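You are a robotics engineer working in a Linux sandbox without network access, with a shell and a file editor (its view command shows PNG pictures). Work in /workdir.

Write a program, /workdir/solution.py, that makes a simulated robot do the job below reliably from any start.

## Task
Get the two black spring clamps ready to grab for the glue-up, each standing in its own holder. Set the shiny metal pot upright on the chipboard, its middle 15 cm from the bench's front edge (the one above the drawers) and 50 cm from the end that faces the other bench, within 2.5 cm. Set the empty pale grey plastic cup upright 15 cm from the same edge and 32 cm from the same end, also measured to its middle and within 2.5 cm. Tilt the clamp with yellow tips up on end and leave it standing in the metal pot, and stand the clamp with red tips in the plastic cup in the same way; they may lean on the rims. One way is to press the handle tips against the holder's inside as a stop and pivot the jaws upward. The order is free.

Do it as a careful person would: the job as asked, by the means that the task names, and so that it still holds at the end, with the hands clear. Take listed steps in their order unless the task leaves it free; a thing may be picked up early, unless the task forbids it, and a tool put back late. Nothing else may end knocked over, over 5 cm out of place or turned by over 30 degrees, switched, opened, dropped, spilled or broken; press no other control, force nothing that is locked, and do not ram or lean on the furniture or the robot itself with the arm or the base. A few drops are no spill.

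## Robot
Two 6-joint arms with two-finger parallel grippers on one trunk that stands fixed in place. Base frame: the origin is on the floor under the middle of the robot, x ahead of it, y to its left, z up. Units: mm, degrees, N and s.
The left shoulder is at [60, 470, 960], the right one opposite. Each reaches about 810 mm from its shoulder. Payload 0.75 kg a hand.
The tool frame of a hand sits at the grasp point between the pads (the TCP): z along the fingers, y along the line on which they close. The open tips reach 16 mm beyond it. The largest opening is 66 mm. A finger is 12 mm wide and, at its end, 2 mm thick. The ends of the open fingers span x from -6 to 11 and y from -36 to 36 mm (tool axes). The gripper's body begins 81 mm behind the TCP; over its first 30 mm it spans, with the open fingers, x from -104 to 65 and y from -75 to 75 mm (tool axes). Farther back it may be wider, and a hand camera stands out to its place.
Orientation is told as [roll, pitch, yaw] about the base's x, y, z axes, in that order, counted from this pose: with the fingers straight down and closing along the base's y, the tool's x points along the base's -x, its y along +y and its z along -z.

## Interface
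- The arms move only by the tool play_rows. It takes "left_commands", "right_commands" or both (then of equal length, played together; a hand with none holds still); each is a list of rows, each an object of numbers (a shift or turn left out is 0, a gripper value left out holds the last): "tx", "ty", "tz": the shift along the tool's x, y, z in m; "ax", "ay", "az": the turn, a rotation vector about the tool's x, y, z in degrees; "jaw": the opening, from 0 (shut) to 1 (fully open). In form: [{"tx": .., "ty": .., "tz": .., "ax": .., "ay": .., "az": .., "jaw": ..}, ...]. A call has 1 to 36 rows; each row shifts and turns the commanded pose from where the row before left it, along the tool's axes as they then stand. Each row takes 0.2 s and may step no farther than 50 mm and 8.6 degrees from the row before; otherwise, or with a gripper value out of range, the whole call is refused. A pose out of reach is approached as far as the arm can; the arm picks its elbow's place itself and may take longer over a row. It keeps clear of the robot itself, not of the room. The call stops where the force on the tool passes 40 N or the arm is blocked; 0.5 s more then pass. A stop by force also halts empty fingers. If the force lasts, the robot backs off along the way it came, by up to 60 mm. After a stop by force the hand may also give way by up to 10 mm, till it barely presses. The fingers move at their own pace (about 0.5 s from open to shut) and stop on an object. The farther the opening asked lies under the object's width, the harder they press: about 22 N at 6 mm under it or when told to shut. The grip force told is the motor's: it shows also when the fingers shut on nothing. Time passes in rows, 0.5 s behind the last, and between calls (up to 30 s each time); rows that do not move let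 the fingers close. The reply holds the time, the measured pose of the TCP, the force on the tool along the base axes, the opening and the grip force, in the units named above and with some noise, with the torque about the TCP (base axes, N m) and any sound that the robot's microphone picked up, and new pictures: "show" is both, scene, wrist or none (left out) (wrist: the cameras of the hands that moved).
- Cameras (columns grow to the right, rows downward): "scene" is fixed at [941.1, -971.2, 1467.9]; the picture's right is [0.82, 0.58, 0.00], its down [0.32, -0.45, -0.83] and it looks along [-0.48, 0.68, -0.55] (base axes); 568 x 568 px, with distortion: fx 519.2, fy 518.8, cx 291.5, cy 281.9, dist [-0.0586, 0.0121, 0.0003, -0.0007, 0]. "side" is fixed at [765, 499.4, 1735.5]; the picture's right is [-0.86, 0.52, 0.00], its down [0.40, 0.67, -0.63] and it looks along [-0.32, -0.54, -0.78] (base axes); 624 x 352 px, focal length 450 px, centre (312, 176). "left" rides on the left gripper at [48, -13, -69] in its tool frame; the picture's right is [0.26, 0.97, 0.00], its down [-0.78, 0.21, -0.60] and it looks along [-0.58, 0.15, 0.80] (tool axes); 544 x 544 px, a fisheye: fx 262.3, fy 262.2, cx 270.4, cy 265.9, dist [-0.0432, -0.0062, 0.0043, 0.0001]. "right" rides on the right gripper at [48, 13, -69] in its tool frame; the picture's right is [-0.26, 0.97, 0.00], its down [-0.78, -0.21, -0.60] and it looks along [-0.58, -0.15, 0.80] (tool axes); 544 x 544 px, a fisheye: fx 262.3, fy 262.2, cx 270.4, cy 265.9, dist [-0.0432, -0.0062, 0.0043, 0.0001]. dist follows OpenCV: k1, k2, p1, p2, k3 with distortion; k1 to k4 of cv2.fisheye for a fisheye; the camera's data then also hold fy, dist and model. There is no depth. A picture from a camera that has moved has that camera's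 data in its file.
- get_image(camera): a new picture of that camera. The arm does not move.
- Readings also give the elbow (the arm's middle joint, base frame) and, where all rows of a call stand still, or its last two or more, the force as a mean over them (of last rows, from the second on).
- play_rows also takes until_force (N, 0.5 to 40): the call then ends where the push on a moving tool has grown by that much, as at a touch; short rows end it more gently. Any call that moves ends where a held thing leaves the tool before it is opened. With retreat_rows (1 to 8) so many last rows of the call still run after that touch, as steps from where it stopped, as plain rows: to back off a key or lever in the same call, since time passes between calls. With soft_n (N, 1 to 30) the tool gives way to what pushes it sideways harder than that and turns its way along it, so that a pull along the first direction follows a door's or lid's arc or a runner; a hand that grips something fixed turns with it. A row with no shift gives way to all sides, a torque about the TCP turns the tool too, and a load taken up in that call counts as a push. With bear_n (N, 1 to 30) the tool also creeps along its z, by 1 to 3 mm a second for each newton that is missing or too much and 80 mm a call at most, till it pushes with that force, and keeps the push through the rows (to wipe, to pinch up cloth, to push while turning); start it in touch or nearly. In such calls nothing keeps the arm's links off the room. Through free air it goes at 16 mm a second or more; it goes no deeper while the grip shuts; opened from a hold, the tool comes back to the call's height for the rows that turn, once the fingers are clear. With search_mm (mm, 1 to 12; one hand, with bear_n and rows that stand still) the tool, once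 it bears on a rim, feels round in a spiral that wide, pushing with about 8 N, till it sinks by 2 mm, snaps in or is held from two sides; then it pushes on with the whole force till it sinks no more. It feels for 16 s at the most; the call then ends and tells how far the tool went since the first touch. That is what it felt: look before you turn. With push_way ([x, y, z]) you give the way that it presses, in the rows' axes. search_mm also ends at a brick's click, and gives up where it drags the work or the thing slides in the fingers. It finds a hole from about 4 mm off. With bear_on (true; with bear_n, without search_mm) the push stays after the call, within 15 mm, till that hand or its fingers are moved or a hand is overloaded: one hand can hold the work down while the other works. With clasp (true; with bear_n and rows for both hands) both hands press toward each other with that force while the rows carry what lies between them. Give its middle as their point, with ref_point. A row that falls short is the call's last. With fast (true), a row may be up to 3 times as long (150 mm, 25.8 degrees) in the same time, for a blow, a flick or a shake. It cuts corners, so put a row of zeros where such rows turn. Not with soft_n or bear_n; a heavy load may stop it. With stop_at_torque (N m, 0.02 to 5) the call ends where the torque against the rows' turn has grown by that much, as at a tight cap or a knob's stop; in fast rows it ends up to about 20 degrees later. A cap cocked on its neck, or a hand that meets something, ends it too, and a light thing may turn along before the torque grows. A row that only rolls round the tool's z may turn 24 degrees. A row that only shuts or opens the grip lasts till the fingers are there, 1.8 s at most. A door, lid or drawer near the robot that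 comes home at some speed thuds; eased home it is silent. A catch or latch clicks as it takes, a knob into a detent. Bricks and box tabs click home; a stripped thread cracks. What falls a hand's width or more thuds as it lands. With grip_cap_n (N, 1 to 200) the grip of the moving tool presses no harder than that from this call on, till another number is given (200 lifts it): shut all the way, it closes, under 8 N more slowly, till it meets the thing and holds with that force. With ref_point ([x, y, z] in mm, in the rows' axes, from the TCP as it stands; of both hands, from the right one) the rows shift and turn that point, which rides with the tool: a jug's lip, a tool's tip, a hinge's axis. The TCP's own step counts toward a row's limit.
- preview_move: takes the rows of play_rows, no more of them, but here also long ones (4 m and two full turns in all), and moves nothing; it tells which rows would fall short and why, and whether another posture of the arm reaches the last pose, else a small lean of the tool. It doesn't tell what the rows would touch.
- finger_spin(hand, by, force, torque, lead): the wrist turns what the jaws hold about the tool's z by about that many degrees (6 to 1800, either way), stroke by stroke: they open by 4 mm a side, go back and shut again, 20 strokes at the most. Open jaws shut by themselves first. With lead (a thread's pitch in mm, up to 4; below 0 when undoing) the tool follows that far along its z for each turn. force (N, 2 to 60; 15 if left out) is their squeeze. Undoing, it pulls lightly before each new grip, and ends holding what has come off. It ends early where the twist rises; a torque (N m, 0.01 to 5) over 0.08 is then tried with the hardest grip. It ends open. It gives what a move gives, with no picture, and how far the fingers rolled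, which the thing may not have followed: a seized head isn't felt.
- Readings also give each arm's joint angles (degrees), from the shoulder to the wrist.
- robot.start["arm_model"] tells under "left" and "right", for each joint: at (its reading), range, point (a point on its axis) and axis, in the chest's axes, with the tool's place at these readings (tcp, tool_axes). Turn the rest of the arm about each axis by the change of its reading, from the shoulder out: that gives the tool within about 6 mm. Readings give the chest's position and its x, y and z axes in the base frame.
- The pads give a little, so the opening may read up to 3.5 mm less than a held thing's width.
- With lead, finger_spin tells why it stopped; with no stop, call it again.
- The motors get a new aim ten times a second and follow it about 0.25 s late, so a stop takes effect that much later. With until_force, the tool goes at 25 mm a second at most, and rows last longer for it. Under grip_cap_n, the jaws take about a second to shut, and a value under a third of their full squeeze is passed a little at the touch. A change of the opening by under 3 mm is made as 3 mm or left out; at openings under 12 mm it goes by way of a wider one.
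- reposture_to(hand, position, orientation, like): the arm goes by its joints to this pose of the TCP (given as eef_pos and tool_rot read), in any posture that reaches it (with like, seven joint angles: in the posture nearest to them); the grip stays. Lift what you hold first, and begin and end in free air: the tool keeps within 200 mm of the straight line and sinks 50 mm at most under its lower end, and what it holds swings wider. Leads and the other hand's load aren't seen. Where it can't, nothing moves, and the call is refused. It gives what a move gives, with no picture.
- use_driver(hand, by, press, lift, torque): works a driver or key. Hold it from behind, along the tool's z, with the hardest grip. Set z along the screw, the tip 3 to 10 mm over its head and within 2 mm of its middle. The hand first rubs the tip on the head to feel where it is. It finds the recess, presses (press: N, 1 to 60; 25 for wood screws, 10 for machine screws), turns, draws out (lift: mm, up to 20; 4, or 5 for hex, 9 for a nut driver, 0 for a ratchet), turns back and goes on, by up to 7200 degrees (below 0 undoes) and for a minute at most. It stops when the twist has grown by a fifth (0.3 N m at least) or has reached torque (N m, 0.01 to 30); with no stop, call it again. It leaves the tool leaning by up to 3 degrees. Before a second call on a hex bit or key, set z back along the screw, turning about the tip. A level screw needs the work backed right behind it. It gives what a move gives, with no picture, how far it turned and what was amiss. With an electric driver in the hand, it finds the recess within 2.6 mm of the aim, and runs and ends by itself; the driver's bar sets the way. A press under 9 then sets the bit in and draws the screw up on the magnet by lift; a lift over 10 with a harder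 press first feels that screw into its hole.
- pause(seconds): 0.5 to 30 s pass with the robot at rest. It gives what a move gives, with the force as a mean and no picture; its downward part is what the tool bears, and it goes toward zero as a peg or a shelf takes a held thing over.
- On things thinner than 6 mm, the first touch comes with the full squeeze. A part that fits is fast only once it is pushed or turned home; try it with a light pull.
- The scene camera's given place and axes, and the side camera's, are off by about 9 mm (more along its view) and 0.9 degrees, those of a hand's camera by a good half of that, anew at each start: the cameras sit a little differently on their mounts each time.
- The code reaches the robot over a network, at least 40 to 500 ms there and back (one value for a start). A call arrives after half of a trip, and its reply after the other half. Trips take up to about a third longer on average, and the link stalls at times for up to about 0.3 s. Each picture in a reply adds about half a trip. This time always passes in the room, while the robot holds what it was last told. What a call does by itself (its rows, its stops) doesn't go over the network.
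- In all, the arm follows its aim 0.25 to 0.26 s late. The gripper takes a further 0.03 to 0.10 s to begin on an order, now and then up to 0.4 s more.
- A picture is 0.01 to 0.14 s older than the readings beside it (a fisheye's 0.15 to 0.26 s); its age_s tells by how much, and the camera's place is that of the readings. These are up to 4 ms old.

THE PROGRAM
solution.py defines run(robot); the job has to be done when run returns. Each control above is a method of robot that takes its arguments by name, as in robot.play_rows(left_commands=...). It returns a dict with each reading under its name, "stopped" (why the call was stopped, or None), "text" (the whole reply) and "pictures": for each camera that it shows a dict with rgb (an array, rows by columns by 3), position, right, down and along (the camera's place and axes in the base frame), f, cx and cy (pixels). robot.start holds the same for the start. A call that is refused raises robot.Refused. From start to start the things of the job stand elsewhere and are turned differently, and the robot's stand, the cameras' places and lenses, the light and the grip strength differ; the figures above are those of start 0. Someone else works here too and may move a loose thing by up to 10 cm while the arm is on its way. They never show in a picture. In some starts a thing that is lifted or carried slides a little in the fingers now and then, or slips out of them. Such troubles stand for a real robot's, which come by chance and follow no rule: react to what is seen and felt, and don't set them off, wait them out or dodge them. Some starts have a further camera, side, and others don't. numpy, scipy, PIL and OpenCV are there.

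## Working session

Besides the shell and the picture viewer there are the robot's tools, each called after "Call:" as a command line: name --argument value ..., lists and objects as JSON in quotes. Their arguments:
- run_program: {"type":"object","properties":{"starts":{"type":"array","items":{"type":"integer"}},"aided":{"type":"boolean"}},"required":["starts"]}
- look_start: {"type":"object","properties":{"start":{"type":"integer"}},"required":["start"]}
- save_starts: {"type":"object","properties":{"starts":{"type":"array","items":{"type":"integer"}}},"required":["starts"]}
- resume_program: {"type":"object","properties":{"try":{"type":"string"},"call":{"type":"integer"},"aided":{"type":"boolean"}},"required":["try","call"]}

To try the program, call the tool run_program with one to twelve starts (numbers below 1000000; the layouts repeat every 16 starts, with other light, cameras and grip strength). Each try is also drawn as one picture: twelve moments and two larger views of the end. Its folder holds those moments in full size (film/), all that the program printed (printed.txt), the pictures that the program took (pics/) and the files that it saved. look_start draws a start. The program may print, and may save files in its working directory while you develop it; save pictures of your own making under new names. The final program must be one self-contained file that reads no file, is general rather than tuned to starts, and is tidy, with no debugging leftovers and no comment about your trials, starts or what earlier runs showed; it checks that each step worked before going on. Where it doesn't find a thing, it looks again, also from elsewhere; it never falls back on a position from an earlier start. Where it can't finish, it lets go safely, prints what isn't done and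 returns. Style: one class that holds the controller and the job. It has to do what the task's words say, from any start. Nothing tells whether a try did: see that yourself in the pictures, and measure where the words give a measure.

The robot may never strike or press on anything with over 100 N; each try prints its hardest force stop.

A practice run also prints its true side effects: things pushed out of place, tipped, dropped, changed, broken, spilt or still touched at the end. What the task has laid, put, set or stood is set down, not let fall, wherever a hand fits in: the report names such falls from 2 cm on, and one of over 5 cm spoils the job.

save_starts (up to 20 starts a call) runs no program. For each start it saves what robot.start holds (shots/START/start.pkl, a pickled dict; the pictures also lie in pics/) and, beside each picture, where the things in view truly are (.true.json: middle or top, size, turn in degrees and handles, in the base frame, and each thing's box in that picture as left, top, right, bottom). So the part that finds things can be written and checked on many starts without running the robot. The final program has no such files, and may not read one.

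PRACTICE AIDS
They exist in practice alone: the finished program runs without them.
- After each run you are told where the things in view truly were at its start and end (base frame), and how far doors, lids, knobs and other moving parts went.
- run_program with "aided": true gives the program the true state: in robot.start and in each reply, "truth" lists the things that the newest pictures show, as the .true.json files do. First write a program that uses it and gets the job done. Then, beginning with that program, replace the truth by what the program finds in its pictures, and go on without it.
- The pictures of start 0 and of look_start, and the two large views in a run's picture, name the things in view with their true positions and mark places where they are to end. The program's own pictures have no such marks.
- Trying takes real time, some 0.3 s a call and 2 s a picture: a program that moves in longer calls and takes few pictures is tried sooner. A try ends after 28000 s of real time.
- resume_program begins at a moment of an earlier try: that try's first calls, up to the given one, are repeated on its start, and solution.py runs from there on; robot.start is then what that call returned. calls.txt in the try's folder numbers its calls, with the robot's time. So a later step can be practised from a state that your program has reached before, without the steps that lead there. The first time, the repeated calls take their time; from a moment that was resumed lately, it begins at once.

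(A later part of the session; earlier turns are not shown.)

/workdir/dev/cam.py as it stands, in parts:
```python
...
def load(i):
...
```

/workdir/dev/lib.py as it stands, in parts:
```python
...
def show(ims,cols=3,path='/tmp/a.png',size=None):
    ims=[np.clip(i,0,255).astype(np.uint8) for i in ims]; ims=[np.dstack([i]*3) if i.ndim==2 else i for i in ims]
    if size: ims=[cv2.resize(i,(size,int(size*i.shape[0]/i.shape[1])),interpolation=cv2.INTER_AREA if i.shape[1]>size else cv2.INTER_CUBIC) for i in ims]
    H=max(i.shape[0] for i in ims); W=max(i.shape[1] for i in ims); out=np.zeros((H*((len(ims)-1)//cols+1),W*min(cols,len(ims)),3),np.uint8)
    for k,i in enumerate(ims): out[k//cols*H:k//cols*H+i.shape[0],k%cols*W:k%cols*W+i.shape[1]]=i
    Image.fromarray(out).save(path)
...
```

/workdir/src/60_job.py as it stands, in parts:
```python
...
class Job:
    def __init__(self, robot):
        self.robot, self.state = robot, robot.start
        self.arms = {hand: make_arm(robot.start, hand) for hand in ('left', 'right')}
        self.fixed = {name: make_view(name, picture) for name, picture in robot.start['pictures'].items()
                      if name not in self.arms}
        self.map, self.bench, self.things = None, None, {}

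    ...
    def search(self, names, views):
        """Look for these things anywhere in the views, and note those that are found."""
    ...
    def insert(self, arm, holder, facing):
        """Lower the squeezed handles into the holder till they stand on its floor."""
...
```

View /workdir/runs/013_start1/film.png

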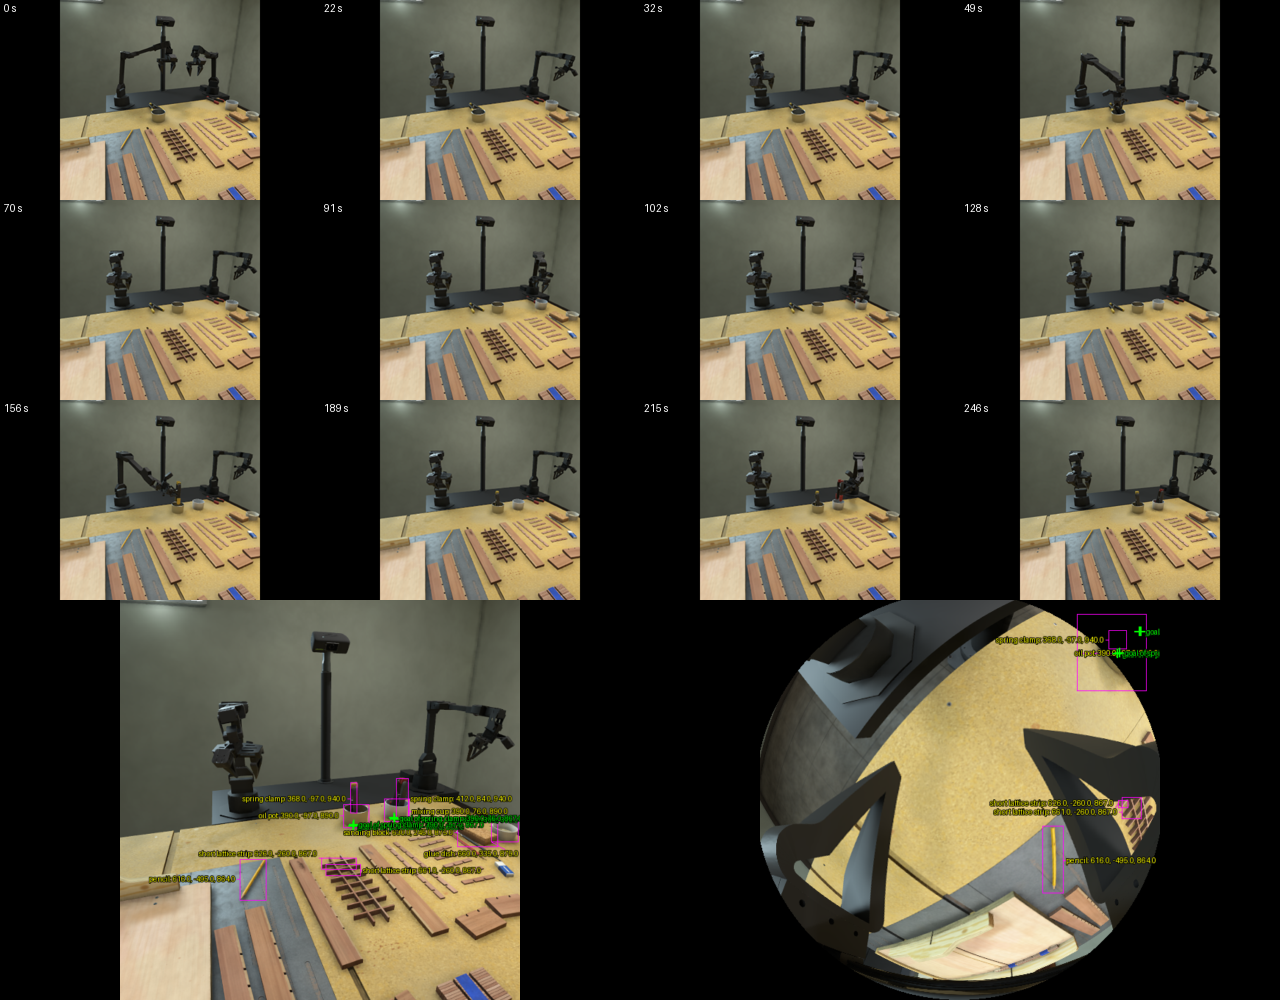

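```bash
cd /workdir && grep '^   ' runs/013_start1/trace.txt | cut -c1-170; ls runs/013_start1 runs/013_start1/film
```

```text
   confirm pot [ 460.9 -271.4  860. ] [ 0.2 -0.  -0.   0.   0.  -0. ] -0.0 1.0 102 (287, 290, array([-2.7,  0.1,  2.5, -0.3, -1. ,  0.3]))
   confirm pot [ 460.9 -271.3  859.9] [ 0.1  0.1 -0.   0.  -0.  -0. ] -0.0 1.0 124 (252, 253, array([-0.5,  0.2,  0.5, -0.1, -0.2,  0.1]))
   confirm pot [ 461.  -271.3  860. ] [ 0.1  0.1  0.  -0.   0.   0. ] 0.0 1.0 130 (209, 213, array([-0.4,  0.9, -0.6, -0.1, -0. ,  0.1]))
   confirm pot [386.  -98.9 859.9] [ -0.4  -1.1  -0.    0.    0.3 -30.2] -0.0 1.0 109 (338, 340, array([ 1.2, -2.3,  1.2,  0.2, -0.1, -0.1]))
   confirm cup [484.1 313.5 860. ] [-0.9 -0.6  0.  -0.   0.  -0. ] -0.0 0.69 107 (227, 229, array([-2.6, -1.7, -0.1, -0.2,  0.1,  0.1]))
   confirm cup [484.1 313.5 860. ] [ 0.  0.  0.  0.  0. -0.] 0.0 0.0 123 (180, 181, array([-0.5, -0.1,  0.4,  0. ,  0. ,  0. ]))
   confirm cup [441.  248.8 860.1] [-0.5  0.1  0.1  0.  -0.   0. ] -0.0 0.91 98 (180, 182, array([-0.4,  1.1, -0.7,  0.3, -0. , -0.1]))
   confirm cup [441.  248.6 860. ] [-0.  -0.1 -0.1 -0.   0.  -0. ] -0.0 0.75 123 (121, 121, array([0.2, 0.1, 0.1, 0.1, 0. , 0. ]))
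   confirm cup [441.1 248.7 859.9] [ 0.   0.1 -0.1 -0.  -0.   0. ] -0.0 0.66 149 (73, 74, array([ 0.1, -0. ,  0.7, -0.1, -0.1,  0. ]))
   confirm cup [385.4  75.4 860. ] [-2.1 -2.  -0.1  0.1  0.4 29.8] -0.0 0.87 108 (159, 159, array([ 0.2,  0.3, -0.1,  0.1,  0. ,  0.1]))
   confirm yellow [ 279.4 -249.1  872.7] [ 0.3 -0.1 -0.2  0.7  1.1  0.1] 0.0 0.78 278 (199, 200, array([-0.9,  2.8,  0.3, -0.8, -0.4, -0.7]))
   confirm yellow [ 279.3 -249.2  872.6] [-0.  -0.1 -0.1  0.1 -0.1  0.1] 0.0 0.81 349 (128, 131, array([-1. ,  0.3,  0.7, -0. , -0.2,  0. ]))
   confirm yellow [ 279.3 -249.1  872.5] [-0.   0.1 -0.2 -0.5 -0.5  0.1] -0.0 0.67 426 (65, 67, array([-1.2,  0.6,  0.2, -0.1, -0.2, -0. ]))
   load [ 1.   0.5  0.4  1.9 -1.5 -0.7] [-27.5  -0.2  -1.8] 22.1 0.7 449 32.9
   load [ 0.1  0.3  1.  -0.8  0.5  0.4] [-28.4  -0.3  -1.9] 22.8 0.71 452 32.8
   confirm pot [387.8 -98.  860. ] [ 1.8  1.   0.1 -0.  -0.   0. ] -0.0 0.9 45 
   lower 63.0 [ 0.6  0.6  1.3  0.6 -0.1 -0. ]
   load [-0.  -0.   0.2 -0.2 -0.  -0.1] [-28.6  -0.3  -2. ] 22.9 0.74 452 32.8
   confirm pot [388.6 -97.8 860. ] [ 0.8  0.2  0.   0.  -0.  -0. ] -0.0 0.96 49 
   lower 63.0 [-1.2  0.8 -1.9 -0.   0.2  0.1]
   lower 44.0 [-2.3  1.6  0.   0.4  0.2  0.5]
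   lower 25 [ 0.1  1.2 -1.1 -0.   0.2  0.2]
   lower 4 [-0.5  0.4  0.3  0.3  0.1  0.2]
   foot [389.2 -94.  868.1]
   confirm yellow [ 384.6 -102.5  948.8] [-3.7 -6.2 -5.2  3.6 -0.6 -0.2] 6.5 0.78 217 (142, 146, array([ 0.9, -0.5,  0.5, -0.3,  1.2,  0.9]))
   confirm pot [385.8 -97.8 860. ] [-2.8 -0.  -0.  -0.   0.   0. ] -0.0 0.58 31 (142, 146, array([ 0.9, -0.5,  0.5, -0.3,  1.2,  0.9]))
   confirm red [287.2 295.5 872.6] [ 0.1 -0.2 -0.9 -0.7  0.5 -0. ] 0.0 0.83 271 (175, 175, array([-1.5, -3. ,  0.3,  0.2,  0. , -0.1]))
   confirm red [287.2 295.6 872.5] [ 0.1  0.1 -0.1 -0.5 -0.4 -0.1] 0.0 0.81 341 (120, 120, array([-0.2,  0.1, -0.1,  0. , -0.1,  0. ]))
   confirm red [287.1 295.6 872.5] [-0.2  0.   0.   0.4 -0.2  0. ] 0.0 0.66 421 (67, 68, array([ 0.1, -0.5,  0.6, -0.1, -0.1, -0. ]))
   load [-1.6 -1.8  1.1 -0.9 -2.7  0.1] [-28.1  -0.2  -1.3] 22.0 0.66 429 32.6
   load [-0.1 -0.3  1.3  1.2  0.1 -0.7] [-29.4  -0.1  -1.6] 22.7 0.69 428 32.8
   confirm cup [384.7  74.6 859.8] [-0.7 -0.9 -0.3  0.   0.  -0. ] 0.0 0.93 54 
   lower 63.0 [-1.2  0.6  0.1 -0.   0.3 -0.1]
   load [-0.1  0.  -0.2 -0.2 -0.   0.1] [-29.2  -0.   -1.5] 22.7 0.7 427 32.9
   confirm cup [384.9  73.2 860. ] [ 0.2 -1.4  0.2 -0.   0.   0. ] -0.0 0.95 59 
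   lower 63.0 [ 0.4  0.7 -1.1  0.1  0.5  0.2]
   lower 44.0 [ 0.3  0.6  0.4 -0.1  0.2  0.2]
   lower 25 [-0.7  0.5 -0.  -0.2  0.5 -0. ]
   lower 4 [ 1.8  0.4 -0.4  0.1 -0.   0.3]
   foot [387.7  71.  866.8]
   confirm red [386.6  83.2 948.3] [-1.3 11.  -4.5 -8.  -0.3 -1.5] 6.2 0.82 217 (109, 110, array([-0.4,  1.5,  0.4, -0.2, -0.2,  0.2]))
   confirm cup [386.2  74.9 860. ] [ 1.4  1.7  0.   0.  -0.   0. ] 0.0 0.54 42 (109, 110, array([-0.4,  1.5,  0.4, -0.2, -0.2,  0.2]))
runs/013_start1:
calls.txt
film
film.png
job.pkl
log.pkl
pics
printed.txt
solution.py
trace.txt

runs/013_start1/film:
00_0s.png
01_22s.png
02_32s.png
03_49s.png
04_70s.png
05_91s.png
06_102s.png
07_128s.png
08_156s.png
09_189s.png
10_215s.png
11_246s.png
```

```bash
cd /workdir && cat > dev/summ.py <<'E'
import sys; sys.path.insert(0,'/workdir/dev')
from lib import *
import re,os
for d in sorted(glob.glob(f'/workdir/runs/{sys.argv[1]}_*'),key=lambda d:int(d.split('start')[1])):
    T=open(d+'/trace.txt').read().split('\n')
    loads=[re.findall(r'\] (\S+) (\S+) (\d+) (\S+)$',l)[0] for l in T if l.startswith('   load')]
    conf=[(l.split()[1],float(re.findall(r'\] \S+ (\S+) (\d+) ',l)[0][0])) for l in T if l.startswith('   confirm')]
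    low=[np.array(re.findall(r'\[(.*)\]',l)[0].split(),float) for l in T if l.startswith('   lower')]
    print(os.path.basename(d),'F',loads and loads[0][3],'sq',[l[0] for l in loads],'minload',min([float(l[1]) for l in loads]+[1]),'lowshares',[c for c in conf if c[1]<.55],'lowerr',low and np.abs(np.array(low)[:,:3]).max(0))
    for l in T:
        if re.search(r"\['",l) and 'taken' not in l: print('     ',l[:230])
E
```

```text
(no output)
```

Call:
run_program --starts '[16,18,19,22,23,26,28,30]' --aided true

```text
start 16: the program ran to its end; ended at 273 s after 148 calls; force stops 0; side effects: none; picture: runs/014_start16/film.png
truly, at the start (base frame, mm): oil pot middle [508.0, -195.0, 890.0], turned -154.0 degrees; chipboard outfeed top [435.0, -205.0, 860.0], turned 90.0 degrees; mixing cup middle [512.0, 89.0, 890.0], turned 66.0 degrees; spring clamp middle [329.0, -227.0, 873.0], turned 98.0 degrees; spring clamp middle [400.0, 272.0, 872.0], turned -87.0 degrees; short lattice strip middle [622.0, 13.0, 862.0], turned 89.0 degrees
truly, at the end (base frame, mm): oil pot middle [439.0, -152.0, 890.0], turned -126.0 degrees; chipboard outfeed top [435.0, -205.0, 860.0], turned 90.0 degrees; mixing cup middle [443.0, 40.0, 890.0], turned 66.0 degrees; spring clamp middle [416.0, -178.0, 934.0], turned -101.0 degrees; spring clamp middle [464.0, 34.0, 940.0], turned 24.0 degrees; pencil middle [666.0, -545.0, 864.0], turned 152.0 degrees; short lattice strip middle [676.0, -310.0, 867.0], turned 90.0 degrees
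place_holder pot
Setback: the metal pot is not where it was.
place_holder pot
place_holder cup
stand_clamp yellow
stand_clamp yellow
stand_clamp red

start 18: the program ran to its end; ended at 298 s after 156 calls; force stops 10, the hardest at 62 N; side effects: spring clamp is still touched; spring clamp/arm is still touched; picture: runs/014_start18/film.png
truly, at the start (base frame, mm): oil pot middle [464.0, -299.0, 890.0], turned -104.0 degrees; chipboard outfeed top [385.0, -155.0, 860.0], turned 90.0 degrees; mixing cup middle [449.0, 248.0, 890.0], turned -115.0 degrees; spring clamp middle [317.0, -256.0, 873.0], turned 71.0 degrees; spring clamp middle [292.0, 291.0, 872.0], turned 50.0 degrees; short lattice strip middle [572.0, 63.0, 862.0], turned 89.0 degrees; short lattice strip middle [613.0, 73.0, 862.0], turned 94.0 degrees
truly, at the end (base frame, mm): oil pot middle [392.0, -103.0, 890.0], turned -76.0 degrees; chipboard outfeed top [385.0, -155.0, 860.0], turned 90.0 degrees; mixing cup middle [341.0, 232.0, 890.0], turned -74.0 degrees; spring clamp middle [385.0, -137.0, 935.0], turned -70.0 degrees; spring clamp middle [335.0, 493.0, 1069.0], turned 41.0 degrees; pencil middle [616.0, -495.0, 864.0], turned 152.0 degrees; glue dish middle [660.0, 335.0, 879.0], turned 90.0 degrees; short lattice strip middle [626.0, -260.0, 867.0], turned 90.0 degrees; sanding block middle [630.0, 245.0, 875.0], turned -174.0 degrees; short lattice strip middle [661.0, -260.0, 867.0], turned 90.0 degrees
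place_holder pot
place_holder cup
stand_clamp yellow
stand_clamp yellow
stand_clamp red
Setback: the clamp with red tips is not where it was.
stand_clamp red
Setback: the plastic cup is not where it was.
Setback: the left arm stopped short: stopped in row 24 (left hand): the force on the tool passed its limit at 40 N (the readings are from after the stop); the commanded pose is now the measured one.
Setback: the left arm stopped short: stopped in row 6 (left hand): the force on the tool passed its limit at 45 N (the readings are from after the stop); the commanded pose is now the measured one.
Setback: the left arm stopped short: stopped in row 6 (left hand): the force on the tool passed its limit at 44 N (the readings are from after the stop); the commanded pose is now the measured one.
Setback: the left arm stopped short: stopped in row 5 (left hand): the force on the tool passed its limit at 49 N (the readings are from after the stop); the commanded pose is now the measured one.
Setback: the left arm stopped short: stopped in row 5 (left hand): the force on the tool passed its limit at 48 N (the readings are from after the stop); the commanded pose is now the measured one.
Setback: the left arm stopped short: stopped in row 5 (left hand): the force on the tool passed its limit at 54 N (the readings are from after the stop); the commanded pose is now the measured one.
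Setback: the left arm stopped short: stopped in row 5 (left hand): the force on the tool passed its limit at 58 N (the readings are from after the stop); the commanded pose is now the measured one.
Setback: the left arm stopped short: stopped in row 5 (left hand): the force on the tool passed its limit at 62 N (the readings are from after the stop); the commanded pose is now the measured one.
Setback: the left arm stopped short: stopped in row 4 (left hand): the force on the tool passed its limit at 40 N (the readings are from after the stop); the commanded pose is now the measured one.
Setback: the left arm stopped short: stopped in row 5 (left hand): the force on the tool passed its limit at 40 N (the readings are from after the stop); the commanded pose is now the measured one.

start 19: the program ran to its end; ended at 716 s after 241 calls; force stops 0; side effects: none; picture: runs/014_start19/film.png
truly, at the start (base frame, mm): oil pot middle [386.0, -322.0, 890.0], turned -172.0 degrees; chipboard outfeed top [335.0, -155.0, 860.0], turned 90.0 degrees; mixing cup middle [423.0, 102.0, 890.0], turned 121.0 degrees; spring clamp middle [246.0, -337.0, 873.0], turned 29.0 degrees; spring clamp middle [240.0, 196.0, 872.0], turned -95.0 degrees; short lattice strip middle [522.0, 63.0, 862.0], turned 88.0 degrees; short lattice strip middle [576.0, -260.0, 867.0], turned 90.0 degrees; short lattice strip middle [563.0, 73.0, 862.0], turned 94.0 degrees; short lattice strip middle [611.0, -260.0, 867.0], turned 90.0 degrees; short lattice strip middle [604.0, 64.0, 862.0], turned 94.0 degrees; short lattice strip middle [645.0, -260.0, 867.0], turned 90.0 degrees; pencil middle [621.0, 165.0, 864.0], turned 174.0 degrees; sanding block middle [580.0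, 245.0, 875.0], turned -174.0 degrees; glue brush middle [615.0, 200.0, 865.0], turned 178.0 degrees; pencil middle [566.0, -496.0, 864.0], turned 152.0 degrees; short lattice strip middle [645.0, 70.0, 862.0], turned 91.0 degrees
truly, at the end (base frame, mm): oil pot middle [337.0, -92.0, 890.0], turned -134.0 degrees; chipboard outfeed top [335.0, -155.0, 860.0], turned 90.0 degrees; mixing cup middle [341.0, 80.0, 890.0], turned 91.0 degrees; spring clamp middle [332.0, -126.0, 935.0], turned -66.0 degrees; spring clamp middle [240.0, 196.0, 872.0], turned -95.0 degrees; pencil middle [566.0, -496.0, 864.0], turned 152.0 degrees; glue dish middle [610.0, 335.0, 879.0], turned 90.0 degrees; short lattice strip middle [576.0, -260.0, 867.0], turned 90.0 degrees; sanding block middle [580.0, 245.0, 875.0], turned -174.0 degrees; short lattice strip middle [611.0, -260.0, 867.0], turned 90.0 degrees; short lattice strip middle [645.0, -260.0, 867.0], turned 90.0 degrees; glue brush middle [615.0, 200.0, 865.0], turned 178.0 degrees; scorched stile middle [705.0, -365.0, 866.0], turned 92.0 degrees; long lattice strip middle [680.0, -277.0, 867.0], turned 180.0 degrees; short lattice strip middle [680.0, -260.0, 867.0], turned 90.0 degrees; long lattice strip middle [680.0, -243.0, 867.0], turned 180.0 degrees
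place_holder pot
place_holder cup
Setback: the plastic cup is not where it was.
place_holder cup
stand_clamp yellow
Setback: the clamp with yellow tips is not where it was left.

start 22: the program ran to its end; ended at 882 s after 323 calls; force stops 0; side effects: none; picture: runs/014_start22/film.png
truly, at the start (base frame, mm): oil pot middle [505.0, -87.0, 890.0], turned -7.0 degrees; chipboard outfeed top [435.0, -155.0, 860.0], turned 90.0 degrees; mixing cup middle [458.0, 322.0, 890.0], turned 8.0 degrees; spring clamp middle [504.0, -223.0, 873.0], turned 3.0 degrees; spring clamp middle [356.0, 197.0, 872.0], turned -165.0 degrees; short lattice strip middle [622.0, 63.0, 862.0], turned 88.0 degrees
truly, at the end (base frame, mm): oil pot middle [442.0, -98.0, 890.0], turned -12.0 degrees; chipboard outfeed top [435.0, -155.0, 860.0], turned 90.0 degrees; mixing cup middle [440.0, 84.0, 890.0], turned -20.0 degrees; spring clamp middle [422.0, -108.0, 940.0], turned -111.0 degrees; spring clamp middle [461.0, 90.0, 940.0], turned 54.0 degrees; pencil middle [666.0, -496.0, 864.0], turned 152.0 degrees; glue dish middle [710.0, 335.0, 879.0], turned 90.0 degrees; short lattice strip middle [676.0, -260.0, 867.0], turned 90.0 degrees
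place_holder pot
place_holder cup
stand_clamp yellow
stand_clamp yellow
stand_clamp red
Setback: the plastic cup is not where it was left.

start 23: the program ran to its end; ended at 740 s after 278 calls; force stops 0; side effects: none; picture: runs/014_start23/film.png
truly, at the start (base frame, mm): oil pot middle [428.0, -235.0, 890.0], turned -109.0 degrees; chipboard outfeed top [385.0, -155.0, 860.0], turned 90.0 degrees; mixing cup middle [466.0, 313.0, 890.0], turned -125.0 degrees; spring clamp middle [286.0, -155.0, 873.0], turned 82.0 degrees; spring clamp middle [298.0, 294.0, 872.0], turned 122.0 degrees; short lattice strip middle [572.0, 63.0, 862.0], turned 88.0 degrees; sanding block middle [630.0, 245.0, 875.0], turned -174.0 degrees; short lattice strip middle [613.0, 73.0, 862.0], turned 94.0 degrees; glue brush middle [665.0, 200.0, 865.0], turned 178.0 degrees; pencil middle [671.0, 165.0, 864.0], turned 174.0 degrees
truly, at the end (base frame, mm): oil pot middle [389.0, -99.0, 890.0], turned -82.0 degrees; chipboard outfeed top [385.0, -155.0, 860.0], turned 90.0 degrees; mixing cup middle [389.0, 82.0, 890.0], turned -152.0 degrees; spring clamp middle [385.0, -133.0, 935.0], turned -64.0 degrees; spring clamp middle [298.0, 294.0, 872.0], turned 122.0 degrees; pencil middle [616.0, -496.0, 864.0], turned 152.0 degrees; glue dish middle [660.0, 335.0, 879.0], turned 90.0 degrees; short lattice strip middle [626.0, -260.0, 867.0], turned 90.0 degrees; sanding block middle [630.0, 245.0, 875.0], turned -174.0 degrees; short lattice strip middle [661.0, -260.0, 867.0], turned 90.0 degrees
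place_holder cup
shift_clamp yellow
place_holder pot
stand_clamp yellow
Setback: the clamp with yellow tips is not where it was left.

start 26: the program ran to its end; ended at 714 s after 276 calls; force stops 1, the hardest at 40 N; side effects: none; picture: runs/014_start26/film.png
truly, at the start (base frame, mm): oil pot middle [401.0, -184.0, 890.0], turned -100.0 degrees; chipboard outfeed top [335.0, -155.0, 860.0], turned 90.0 degrees; mixing cup middle [388.0, 299.0, 890.0], turned 8.0 degrees; spring clamp middle [260.0, -364.0, 873.0], turned -142.0 degrees; spring clamp middle [238.0, 251.0, 872.0], turned -74.0 degrees; short lattice strip middle [522.0, 63.0, 862.0], turned 88.0 degrees; sanding block middle [580.0, 245.0, 875.0], turned -174.0 degrees; short lattice strip middle [563.0, 73.0, 862.0], turned 94.0 degrees; glue brush middle [615.0, 200.0, 865.0], turned 178.0 degrees; pencil middle [621.0, 165.0, 864.0], turned 174.0 degrees; short lattice strip middle [604.0, 64.0, 862.0], turned 94.0 degrees; glue dish middle [610.0, 335.0, 879.0], turned 90.0 degrees; short lattice strip middle [576.0, -260.0, 867.0], turned 90.0 degrees; short lattice strip middle [645.0, 70.0, 862.0], turned 91.0 degrees; short lattice strip middle [611.0, -260.0, 867.0], turned 90.0 degrees
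truly, at the end (base frame, mm): oil pot middle [335.0, -99.0, 890.0], turned -95.0 degrees; chipboard outfeed top [335.0, -155.0, 860.0], turned 90.0 degrees; mixing cup middle [343.0, 84.0, 890.0], turned -18.0 degrees; spring clamp middle [323.0, -81.0, 940.0], turned 164.0 degrees; spring clamp middle [372.0, 103.0, 935.0], turned 64.0 degrees; pencil middle [566.0, -496.0, 864.0], turned 152.0 degrees; glue dish middle [610.0, 335.0, 879.0], turned 90.0 degrees; short lattice strip middle [576.0, -260.0, 867.0], turned 90.0 degrees; sanding block middle [580.0, 245.0, 875.0], turned -174.0 degrees; short lattice strip middle [611.0, -260.0, 867.0], turned 90.0 degrees; short lattice strip middle [645.0, -260.0, 867.0], turned 90.0 degrees; glue brush middle [615.0, 200.0, 865.0], turned 178.0 degrees; scorched stile middle [705.0, -365.0, 866.0], turned 92.0 degrees; long lattice strip middle [680.0, -277.0, 867.0], turned 180.0 degrees; short lattice strip middle [680.0, -260.0, 867.0], turned 90.0 degrees
truly, parts that move: top bench drawer slides from 0 (shut) to 380 (open) mm: 0 at the start, 0 to 0 on the way, 0 at the end
place_holder pot
place_holder cup
stand_clamp yellow
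stand_clamp yellow
Setback: the right arm stopped short: stopped in row 4 (right hand): the force on the tool passed its limit at 40 N (the readings are from after the stop); the commanded pose is now the measured one.
stand_clamp yellow
stand_clamp red
Setback: the plastic cup is not where it was left.

start 28: the program ran to its end; ended at 243 s after 120 calls; force stops 0; side effects: none; picture: runs/014_start28/film.png
truly, at the start (base frame, mm): oil pot middle [465.0, -144.0, 890.0], turned -173.0 degrees; chipboard outfeed top [385.0, -155.0, 860.0], turned 90.0 degrees; mixing cup middle [481.0, 56.0, 890.0], turned 47.0 degrees; spring clamp middle [296.0, -284.0, 873.0], turned 134.0 degrees; spring clamp middle [344.0, 338.0, 872.0], turned -17.0 degrees; short lattice strip middle [572.0, 63.0, 862.0], turned 88.0 degrees; short lattice strip middle [626.0, -260.0, 867.0], turned 90.0 degrees; short lattice strip middle [613.0, 73.0, 862.0], turned 94.0 degrees; short lattice strip middle [661.0, -260.0, 867.0], turned 90.0 degrees; sanding block middle [630.0, 245.0, 875.0], turned -174.0 degrees
truly, at the end (base frame, mm): oil pot middle [390.0, -101.0, 890.0], turned -172.0 degrees; chipboard outfeed top [385.0, -155.0, 860.0], turned 90.0 degrees; mixing cup middle [390.0, 73.0, 890.0], turned 43.0 degrees; spring clamp middle [370.0, -108.0, 941.0], turned -131.0 degrees; spring clamp middle [408.0, 62.0, 940.0], turned 18.0 degrees; pencil middle [616.0, -496.0, 864.0], turned 152.0 degrees; glue dish middle [660.0, 335.0, 879.0], turned 90.0 degrees; short lattice strip middle [626.0, -260.0, 867.0], turned 90.0 degrees; sanding block middle [630.0, 245.0, 875.0], turned -174.0 degrees; short lattice strip middle [661.0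, -260.0, 867.0], turned 90.0 degrees
place_holder pot
place_holder cup
stand_clamp yellow
stand_clamp red

start 30: the program ran to its end; ended at 202 s after 97 calls; force stops 12, the hardest at 63 N; side effects: spring clamp is still touched; spring clamp/arm is still touched; picture: runs/014_start30/film.png
truly, at the start (base frame, mm): oil pot middle [385.0, -146.0, 890.0], turned -114.0 degrees; chipboard outfeed top [335.0, -105.0, 860.0], turned 90.0 degrees; mixing cup middle [443.0, 377.0, 890.0], turned -119.0 degrees; spring clamp middle [311.0, -307.0, 873.0], turned -150.0 degrees; spring clamp middle [229.0, 221.0, 872.0], turned -80.0 degrees; short lattice strip middle [522.0, 113.0, 862.0], turned 88.0 degrees; short lattice strip middle [563.0, 123.0, 862.0], turned 94.0 degrees; sanding block middle [580.0, 295.0, 875.0], turned -174.0 degrees; short lattice strip middle [604.0, 114.0, 862.0], turned 94.0 degrees; glue brush middle [615.0, 250.0, 865.0], turned 178.0 degrees; pencil middle [621.0, 215.0, 864.0], turned 174.0 degrees; short lattice strip middle [576.0, -210.0, 867.0], turned 90.0 degrees; short lattice strip middle [645.0, 120.0, 862.0], turned 91.0 degrees; short lattice strip middle [611.0, -210.0, 867.0], turned 90.0 degrees; glue dish middle [610.0, 385.0, 879.0], turned 90.0 degrees
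truly, at the end (base frame, mm): oil pot middle [289.0, -201.0, 890.0], turned -142.0 degrees; chipboard outfeed top [335.0, -105.0, 860.0], turned 90.0 degrees; mixing cup middle [341.0, 133.0, 890.0], turned -145.0 degrees; spring clamp middle [362.0, -455.0, 1067.0], turned -18.0 degrees; spring clamp middle [229.0, 221.0, 872.0], turned -80.0 degrees; pencil middle [566.0, -446.0, 864.0], turned 152.0 degrees; glue dish middle [610.0, 385.0, 879.0], turned 90.0 degrees; sanding block middle [580.0, 295.0, 875.0], turned -174.0 degrees; short lattice strip middle [576.0, -210.0, 867.0], turned 90.0 degrees; glue brush middle [615.0, 250.0, 865.0], turned 178.0 degrees; short lattice strip middle [611.0, -210.0, 867.0], turned 90.0 degrees; pencil middle [621.0, 215.0, 864.0], turned 174.0 degrees; scorched stile middle [705.0, -315.0, 866.0], turned 92.0 degrees; short lattice strip middle [645.0, -210.0, 867.0], turned 90.0 degrees
 not where it was.
place_holder cup
stand_clamp yellow
Setback: the metal pot is not where it was.
Setback: the right arm stopped short: stopped in row 30 (right hand): the force on the tool passed its limit at 40 N (the readings are from after the stop); the commanded pose is now the measured one.
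Setback: the right arm stopped short: stopped in row 5 (right hand): the force on the tool passed its limit at 50 N (the readings are from after the stop); the commanded pose is now the measured one.
Setback: the right arm stopped short: stopped in row 5 (right hand): the force on the tool passed its limit at 54 N (the readings are from after the stop); the commanded pose is now the measured one.
Setback: the right arm stopped short: stopped in row 4 (right hand): the force on the tool passed its limit at 40 N (the readings are from after the stop); the commanded pose is now the measured one.
Setback: the right arm stopped short: stopped in row 5 (right hand): the force on the tool passed its limit at 63 N (the readings are from after the stop); the commanded pose is now the measured one.
Setback: the right arm stopped short: stopped in row 5 (right hand): the force on the tool passed its limit at 48 N (the readings are from after the stop); the commanded pose is now the measured one.
Setback: the right arm stopped short: stopped in row 5 (right hand): the force on the tool passed its limit at 49 N (the readings are from after the stop); the commanded pose is now the measured one.
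Setback: the right arm stopped short: stopped in row 5 (right hand): the force on the tool passed its limit at 56 N (the readings are from after the stop); the commanded pose is now the measured one.
Setback: the right arm stopped short: stopped in row 5 (right hand): the force on the tool passed its limit at 60 N (the readings are from after the stop); the commanded pose is now the measured one.
Setback: the right arm stopped short: stopped in row 5 (right hand): the force on the tool passed its limit at 60 N (the readings are from after the stop); the commanded pose is now the measured one.
Setback: the right arm stopped short: stopped in row 5 (right hand): the force on the tool passed its limit at 54 N (the readings are from after the stop); the commanded pose is now the measured one.
Setback: the right arm stopped short: stopped in row 5 (right hand): the force on the tool passed its limit at 55 N (the readings are from after the stop); the commanded pose is now the measured one.
```

```bash
cd /workdir && export OMP_NUM_THREADS=1 OPENBLAS_NUM_THREADS=1 && cat > dev/tr.py <<'E'
"""tr.py run first last: trace with truth"""
import sys; sys.path.insert(0,'/workdir/dev')
from lib import *
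import re
d=sys.argv[1]; a,b=int(sys.argv[2]),int(sys.argv[3]); L=pickle.load(open(f'/workdir/runs/{d}/log.pkl','rb')); i=0
for l in open(f'/workdir/runs/{d}/trace.txt'):
    if l[0]!=' ': i=int(l.split()[0])
    if a<=i<=b:
        if l[0]==' ': print(l.rstrip()[:130]); continue
        if 'settle' in l and "['" not in l and len(sys.argv)<5: continue
        l=re.sub(r'/follow/play|/take_picture/play|/play','',l.rstrip())
        T=[(t['name'].split()[1][:3],[int(c) for c in t['centre']],t['tilt']) for t in L[i].get('truth',[]) if t['name'] in('oil pot','mixing cup','spring clamp')] if L[i].get('pictures') else ''
        print(l[:150],str(T).replace("'",'').replace(', ',','))
E
cat > dev/pics.py <<'E'
"""pics.py run i j k ...: pictures of calls"""
import sys; sys.path.insert(0,'/workdir/dev')
from lib import *
ims=[]
for spec in sys.argv[1:]:
    if 'start' in spec: d=spec; L=pickle.load(open(f'/workdir/runs/{d}/log.pkl','rb')); continue
    if spec[0]=='f': ims.append(np.array(Image.open(sorted(glob.glob(f'/workdir/runs/{d}/film/*'))[int(spec[1:])]).convert('RGB'))); continue
    a,b=(spec.split('-')*2)[:2]
    for i in range(int(a),int(b)+1):
        for p in L[i].get('pictures',{}).values():
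            im=p['rgb'].copy(); cv2.putText(im,str(i),(4,22),0,.8,(255,255,255),2); ims.append(im)
show(ims,4,size=400)
E
python dev/tr.py 014_start30 62 90; python dev/pics.py 014_start30 72-84 f9 f10 f11
```

```text
64 136.8 locate/look r n=1 [286.9, -301.8, 876.4] F=[1.2, 0.3, 7.5] w=66.1 [(pot,[344,-51,890],0),(cup,[341,133,890],0),(cla,[311,-307,873],2),(cla,[229,221,872],2)]
   confirm yellow [ 292.9 -294.4  872.4] [-0.1  0.1  0.2 -0.5 -0.2 -0. ] -0.0 0.77 399 (91, 100, array([ 0.6, -0.1, -0.3,  0. ,  0
69 143.4 stand_clamp/pick/set_jaws r n=3 [310.7, -287.9, 877.4] F=[9.8, 8.2, 0.0] w=52.4 
70 144.3 check_load/look r n=1 [310.7, -287.9, 877.4] F=[10.4, 8.1, 0.0] w=52.4 [(pot,[344,-51,890],0),(cup,[341,133,890],0),(cla,[312,-304,874],2),(cla,[229,221,872],2)]
   load [-0.9  0.2  1.2  0.8 -0.2  0.7] [-27.6   0.2  -1. ] 21.5 0.74 405 32.5
71 150.8 travel/go r n=27 [350.5, -60.2, 1007.2] F=[2.0, 2.5, 6.2] w=52.4 
72 151.7 check_load/look r n=1 [350.1, -60.1, 1006.4] F=[2.3, 1.7, 5.1] w=52.4 [(pot,[344,-51,890],0),(cup,[341,133,890],0),(cla,[323,-45,1012],90),(cla,[229,221,872],2)]
   load [-0.1  0.5  2.  -1.9  0.7 -0.3] [-29.6  -0.2  -1.7] 22.7 0.8 399 32.7
   confirm pot [342.7 -56.2 859.9] [-0.7 -2.   0.1  0.  -0.   0. ] 0.0 0.32 63
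73 153.4 recover/move r n=4 [349.6, -62.2, 1026.8] F=[0.8, -0.5, -10.0] w=52.4 
74 160.1 travel/go r n=30 [303.3, -155.9, 939.8] F=[6.5, 4.4, 4.0] w=52.4  ['stopped in row 30 (right hand): the force on the tool passed its limit at 
75 161.6 recover/move r n=4 [302.4, -156.7, 962.1] F=[-0.8, -0.6, -9.9] w=52.4 
76 163.4 travel/go r n=6 [306.0, -166.8, 936.4] F=[-9.7, -6.7, -4.4] w=52.1  ['stopped in row 5 (right hand): the force on the tool passed its limit a 
77 165.1 recover/move r n=4 [304.9, -167.0, 961.8] F=[0.1, -0.1, -9.7] w=52.1 
78 166.9 travel/go r n=6 [310.0, -170.5, 936.8] F=[-13.3, -11.3, -4.4] w=52.1  ['stopped in row 5 (right hand): the force on the tool passed its limit 
79 168.4 recover/move r n=4 [309.3, -171.5, 958.8] F=[-1.2, -1.4, -10.2] w=52.1 
80 170.1 travel/go r n=6 [312.7, -172.0, 937.5] F=[1.7, 1.7, 0.3] w=52.1  ['stopped in row 4 (right hand): the force on the tool passed its limit at 4 
81 171.6 recover/move r n=4 [311.9, -172.4, 959.4] F=[-1.0, -1.7, -10.1] w=52.1 
82 173.3 travel/go r n=6 [311.6, -175.9, 938.3] F=[-14.2, -11.4, -3.2] w=52.1  ['stopped in row 5 (right hand): the force on the tool passed its limit 
83 174.9 recover/move r n=4 [310.2, -174.3, 959.0] F=[-0.6, -1.6, -10.6] w=52.1 
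84 176.6 travel/go r n=6 [314.4, -173.9, 937.0] F=[-3.3, -1.9, -1.7] w=52.1  ['stopped in row 5 (right hand): the force on the tool passed its limit a 
85 178.2 recover/move r n=4 [312.7, -175.3, 959.9] F=[-1.6, -0.6, -9.9] w=52.1 
86 179.9 travel/go r n=6 [313.7, -175.3, 937.3] F=[-5.2, -3.7, 0.1] w=51.3  ['stopped in row 5 (right hand): the force on the tool passed its limit at 
87 181.5 recover/move r n=4 [312.4, -175.8, 960.2] F=[-2.1, -2.1, -10.6] w=51.3 
88 183.3 travel/go r n=6 [312.2, -173.2, 937.2] F=[-12.7, -11.8, -3.9] w=51.3  ['stopped in row 5 (right hand): the force on the tool passed its limit 
89 184.8 recover/move r n=4 [312.7, -173.3, 958.6] F=[-1.1, -2.3, -9.8] w=51.3 
90 186.6 travel/go r n=6 [313.5, -174.8, 936.8] F=[-14.3, -10.3, -4.2] w=51.3  ['stopped in row 5 (right hand): the force on the tool passed its limit 
```

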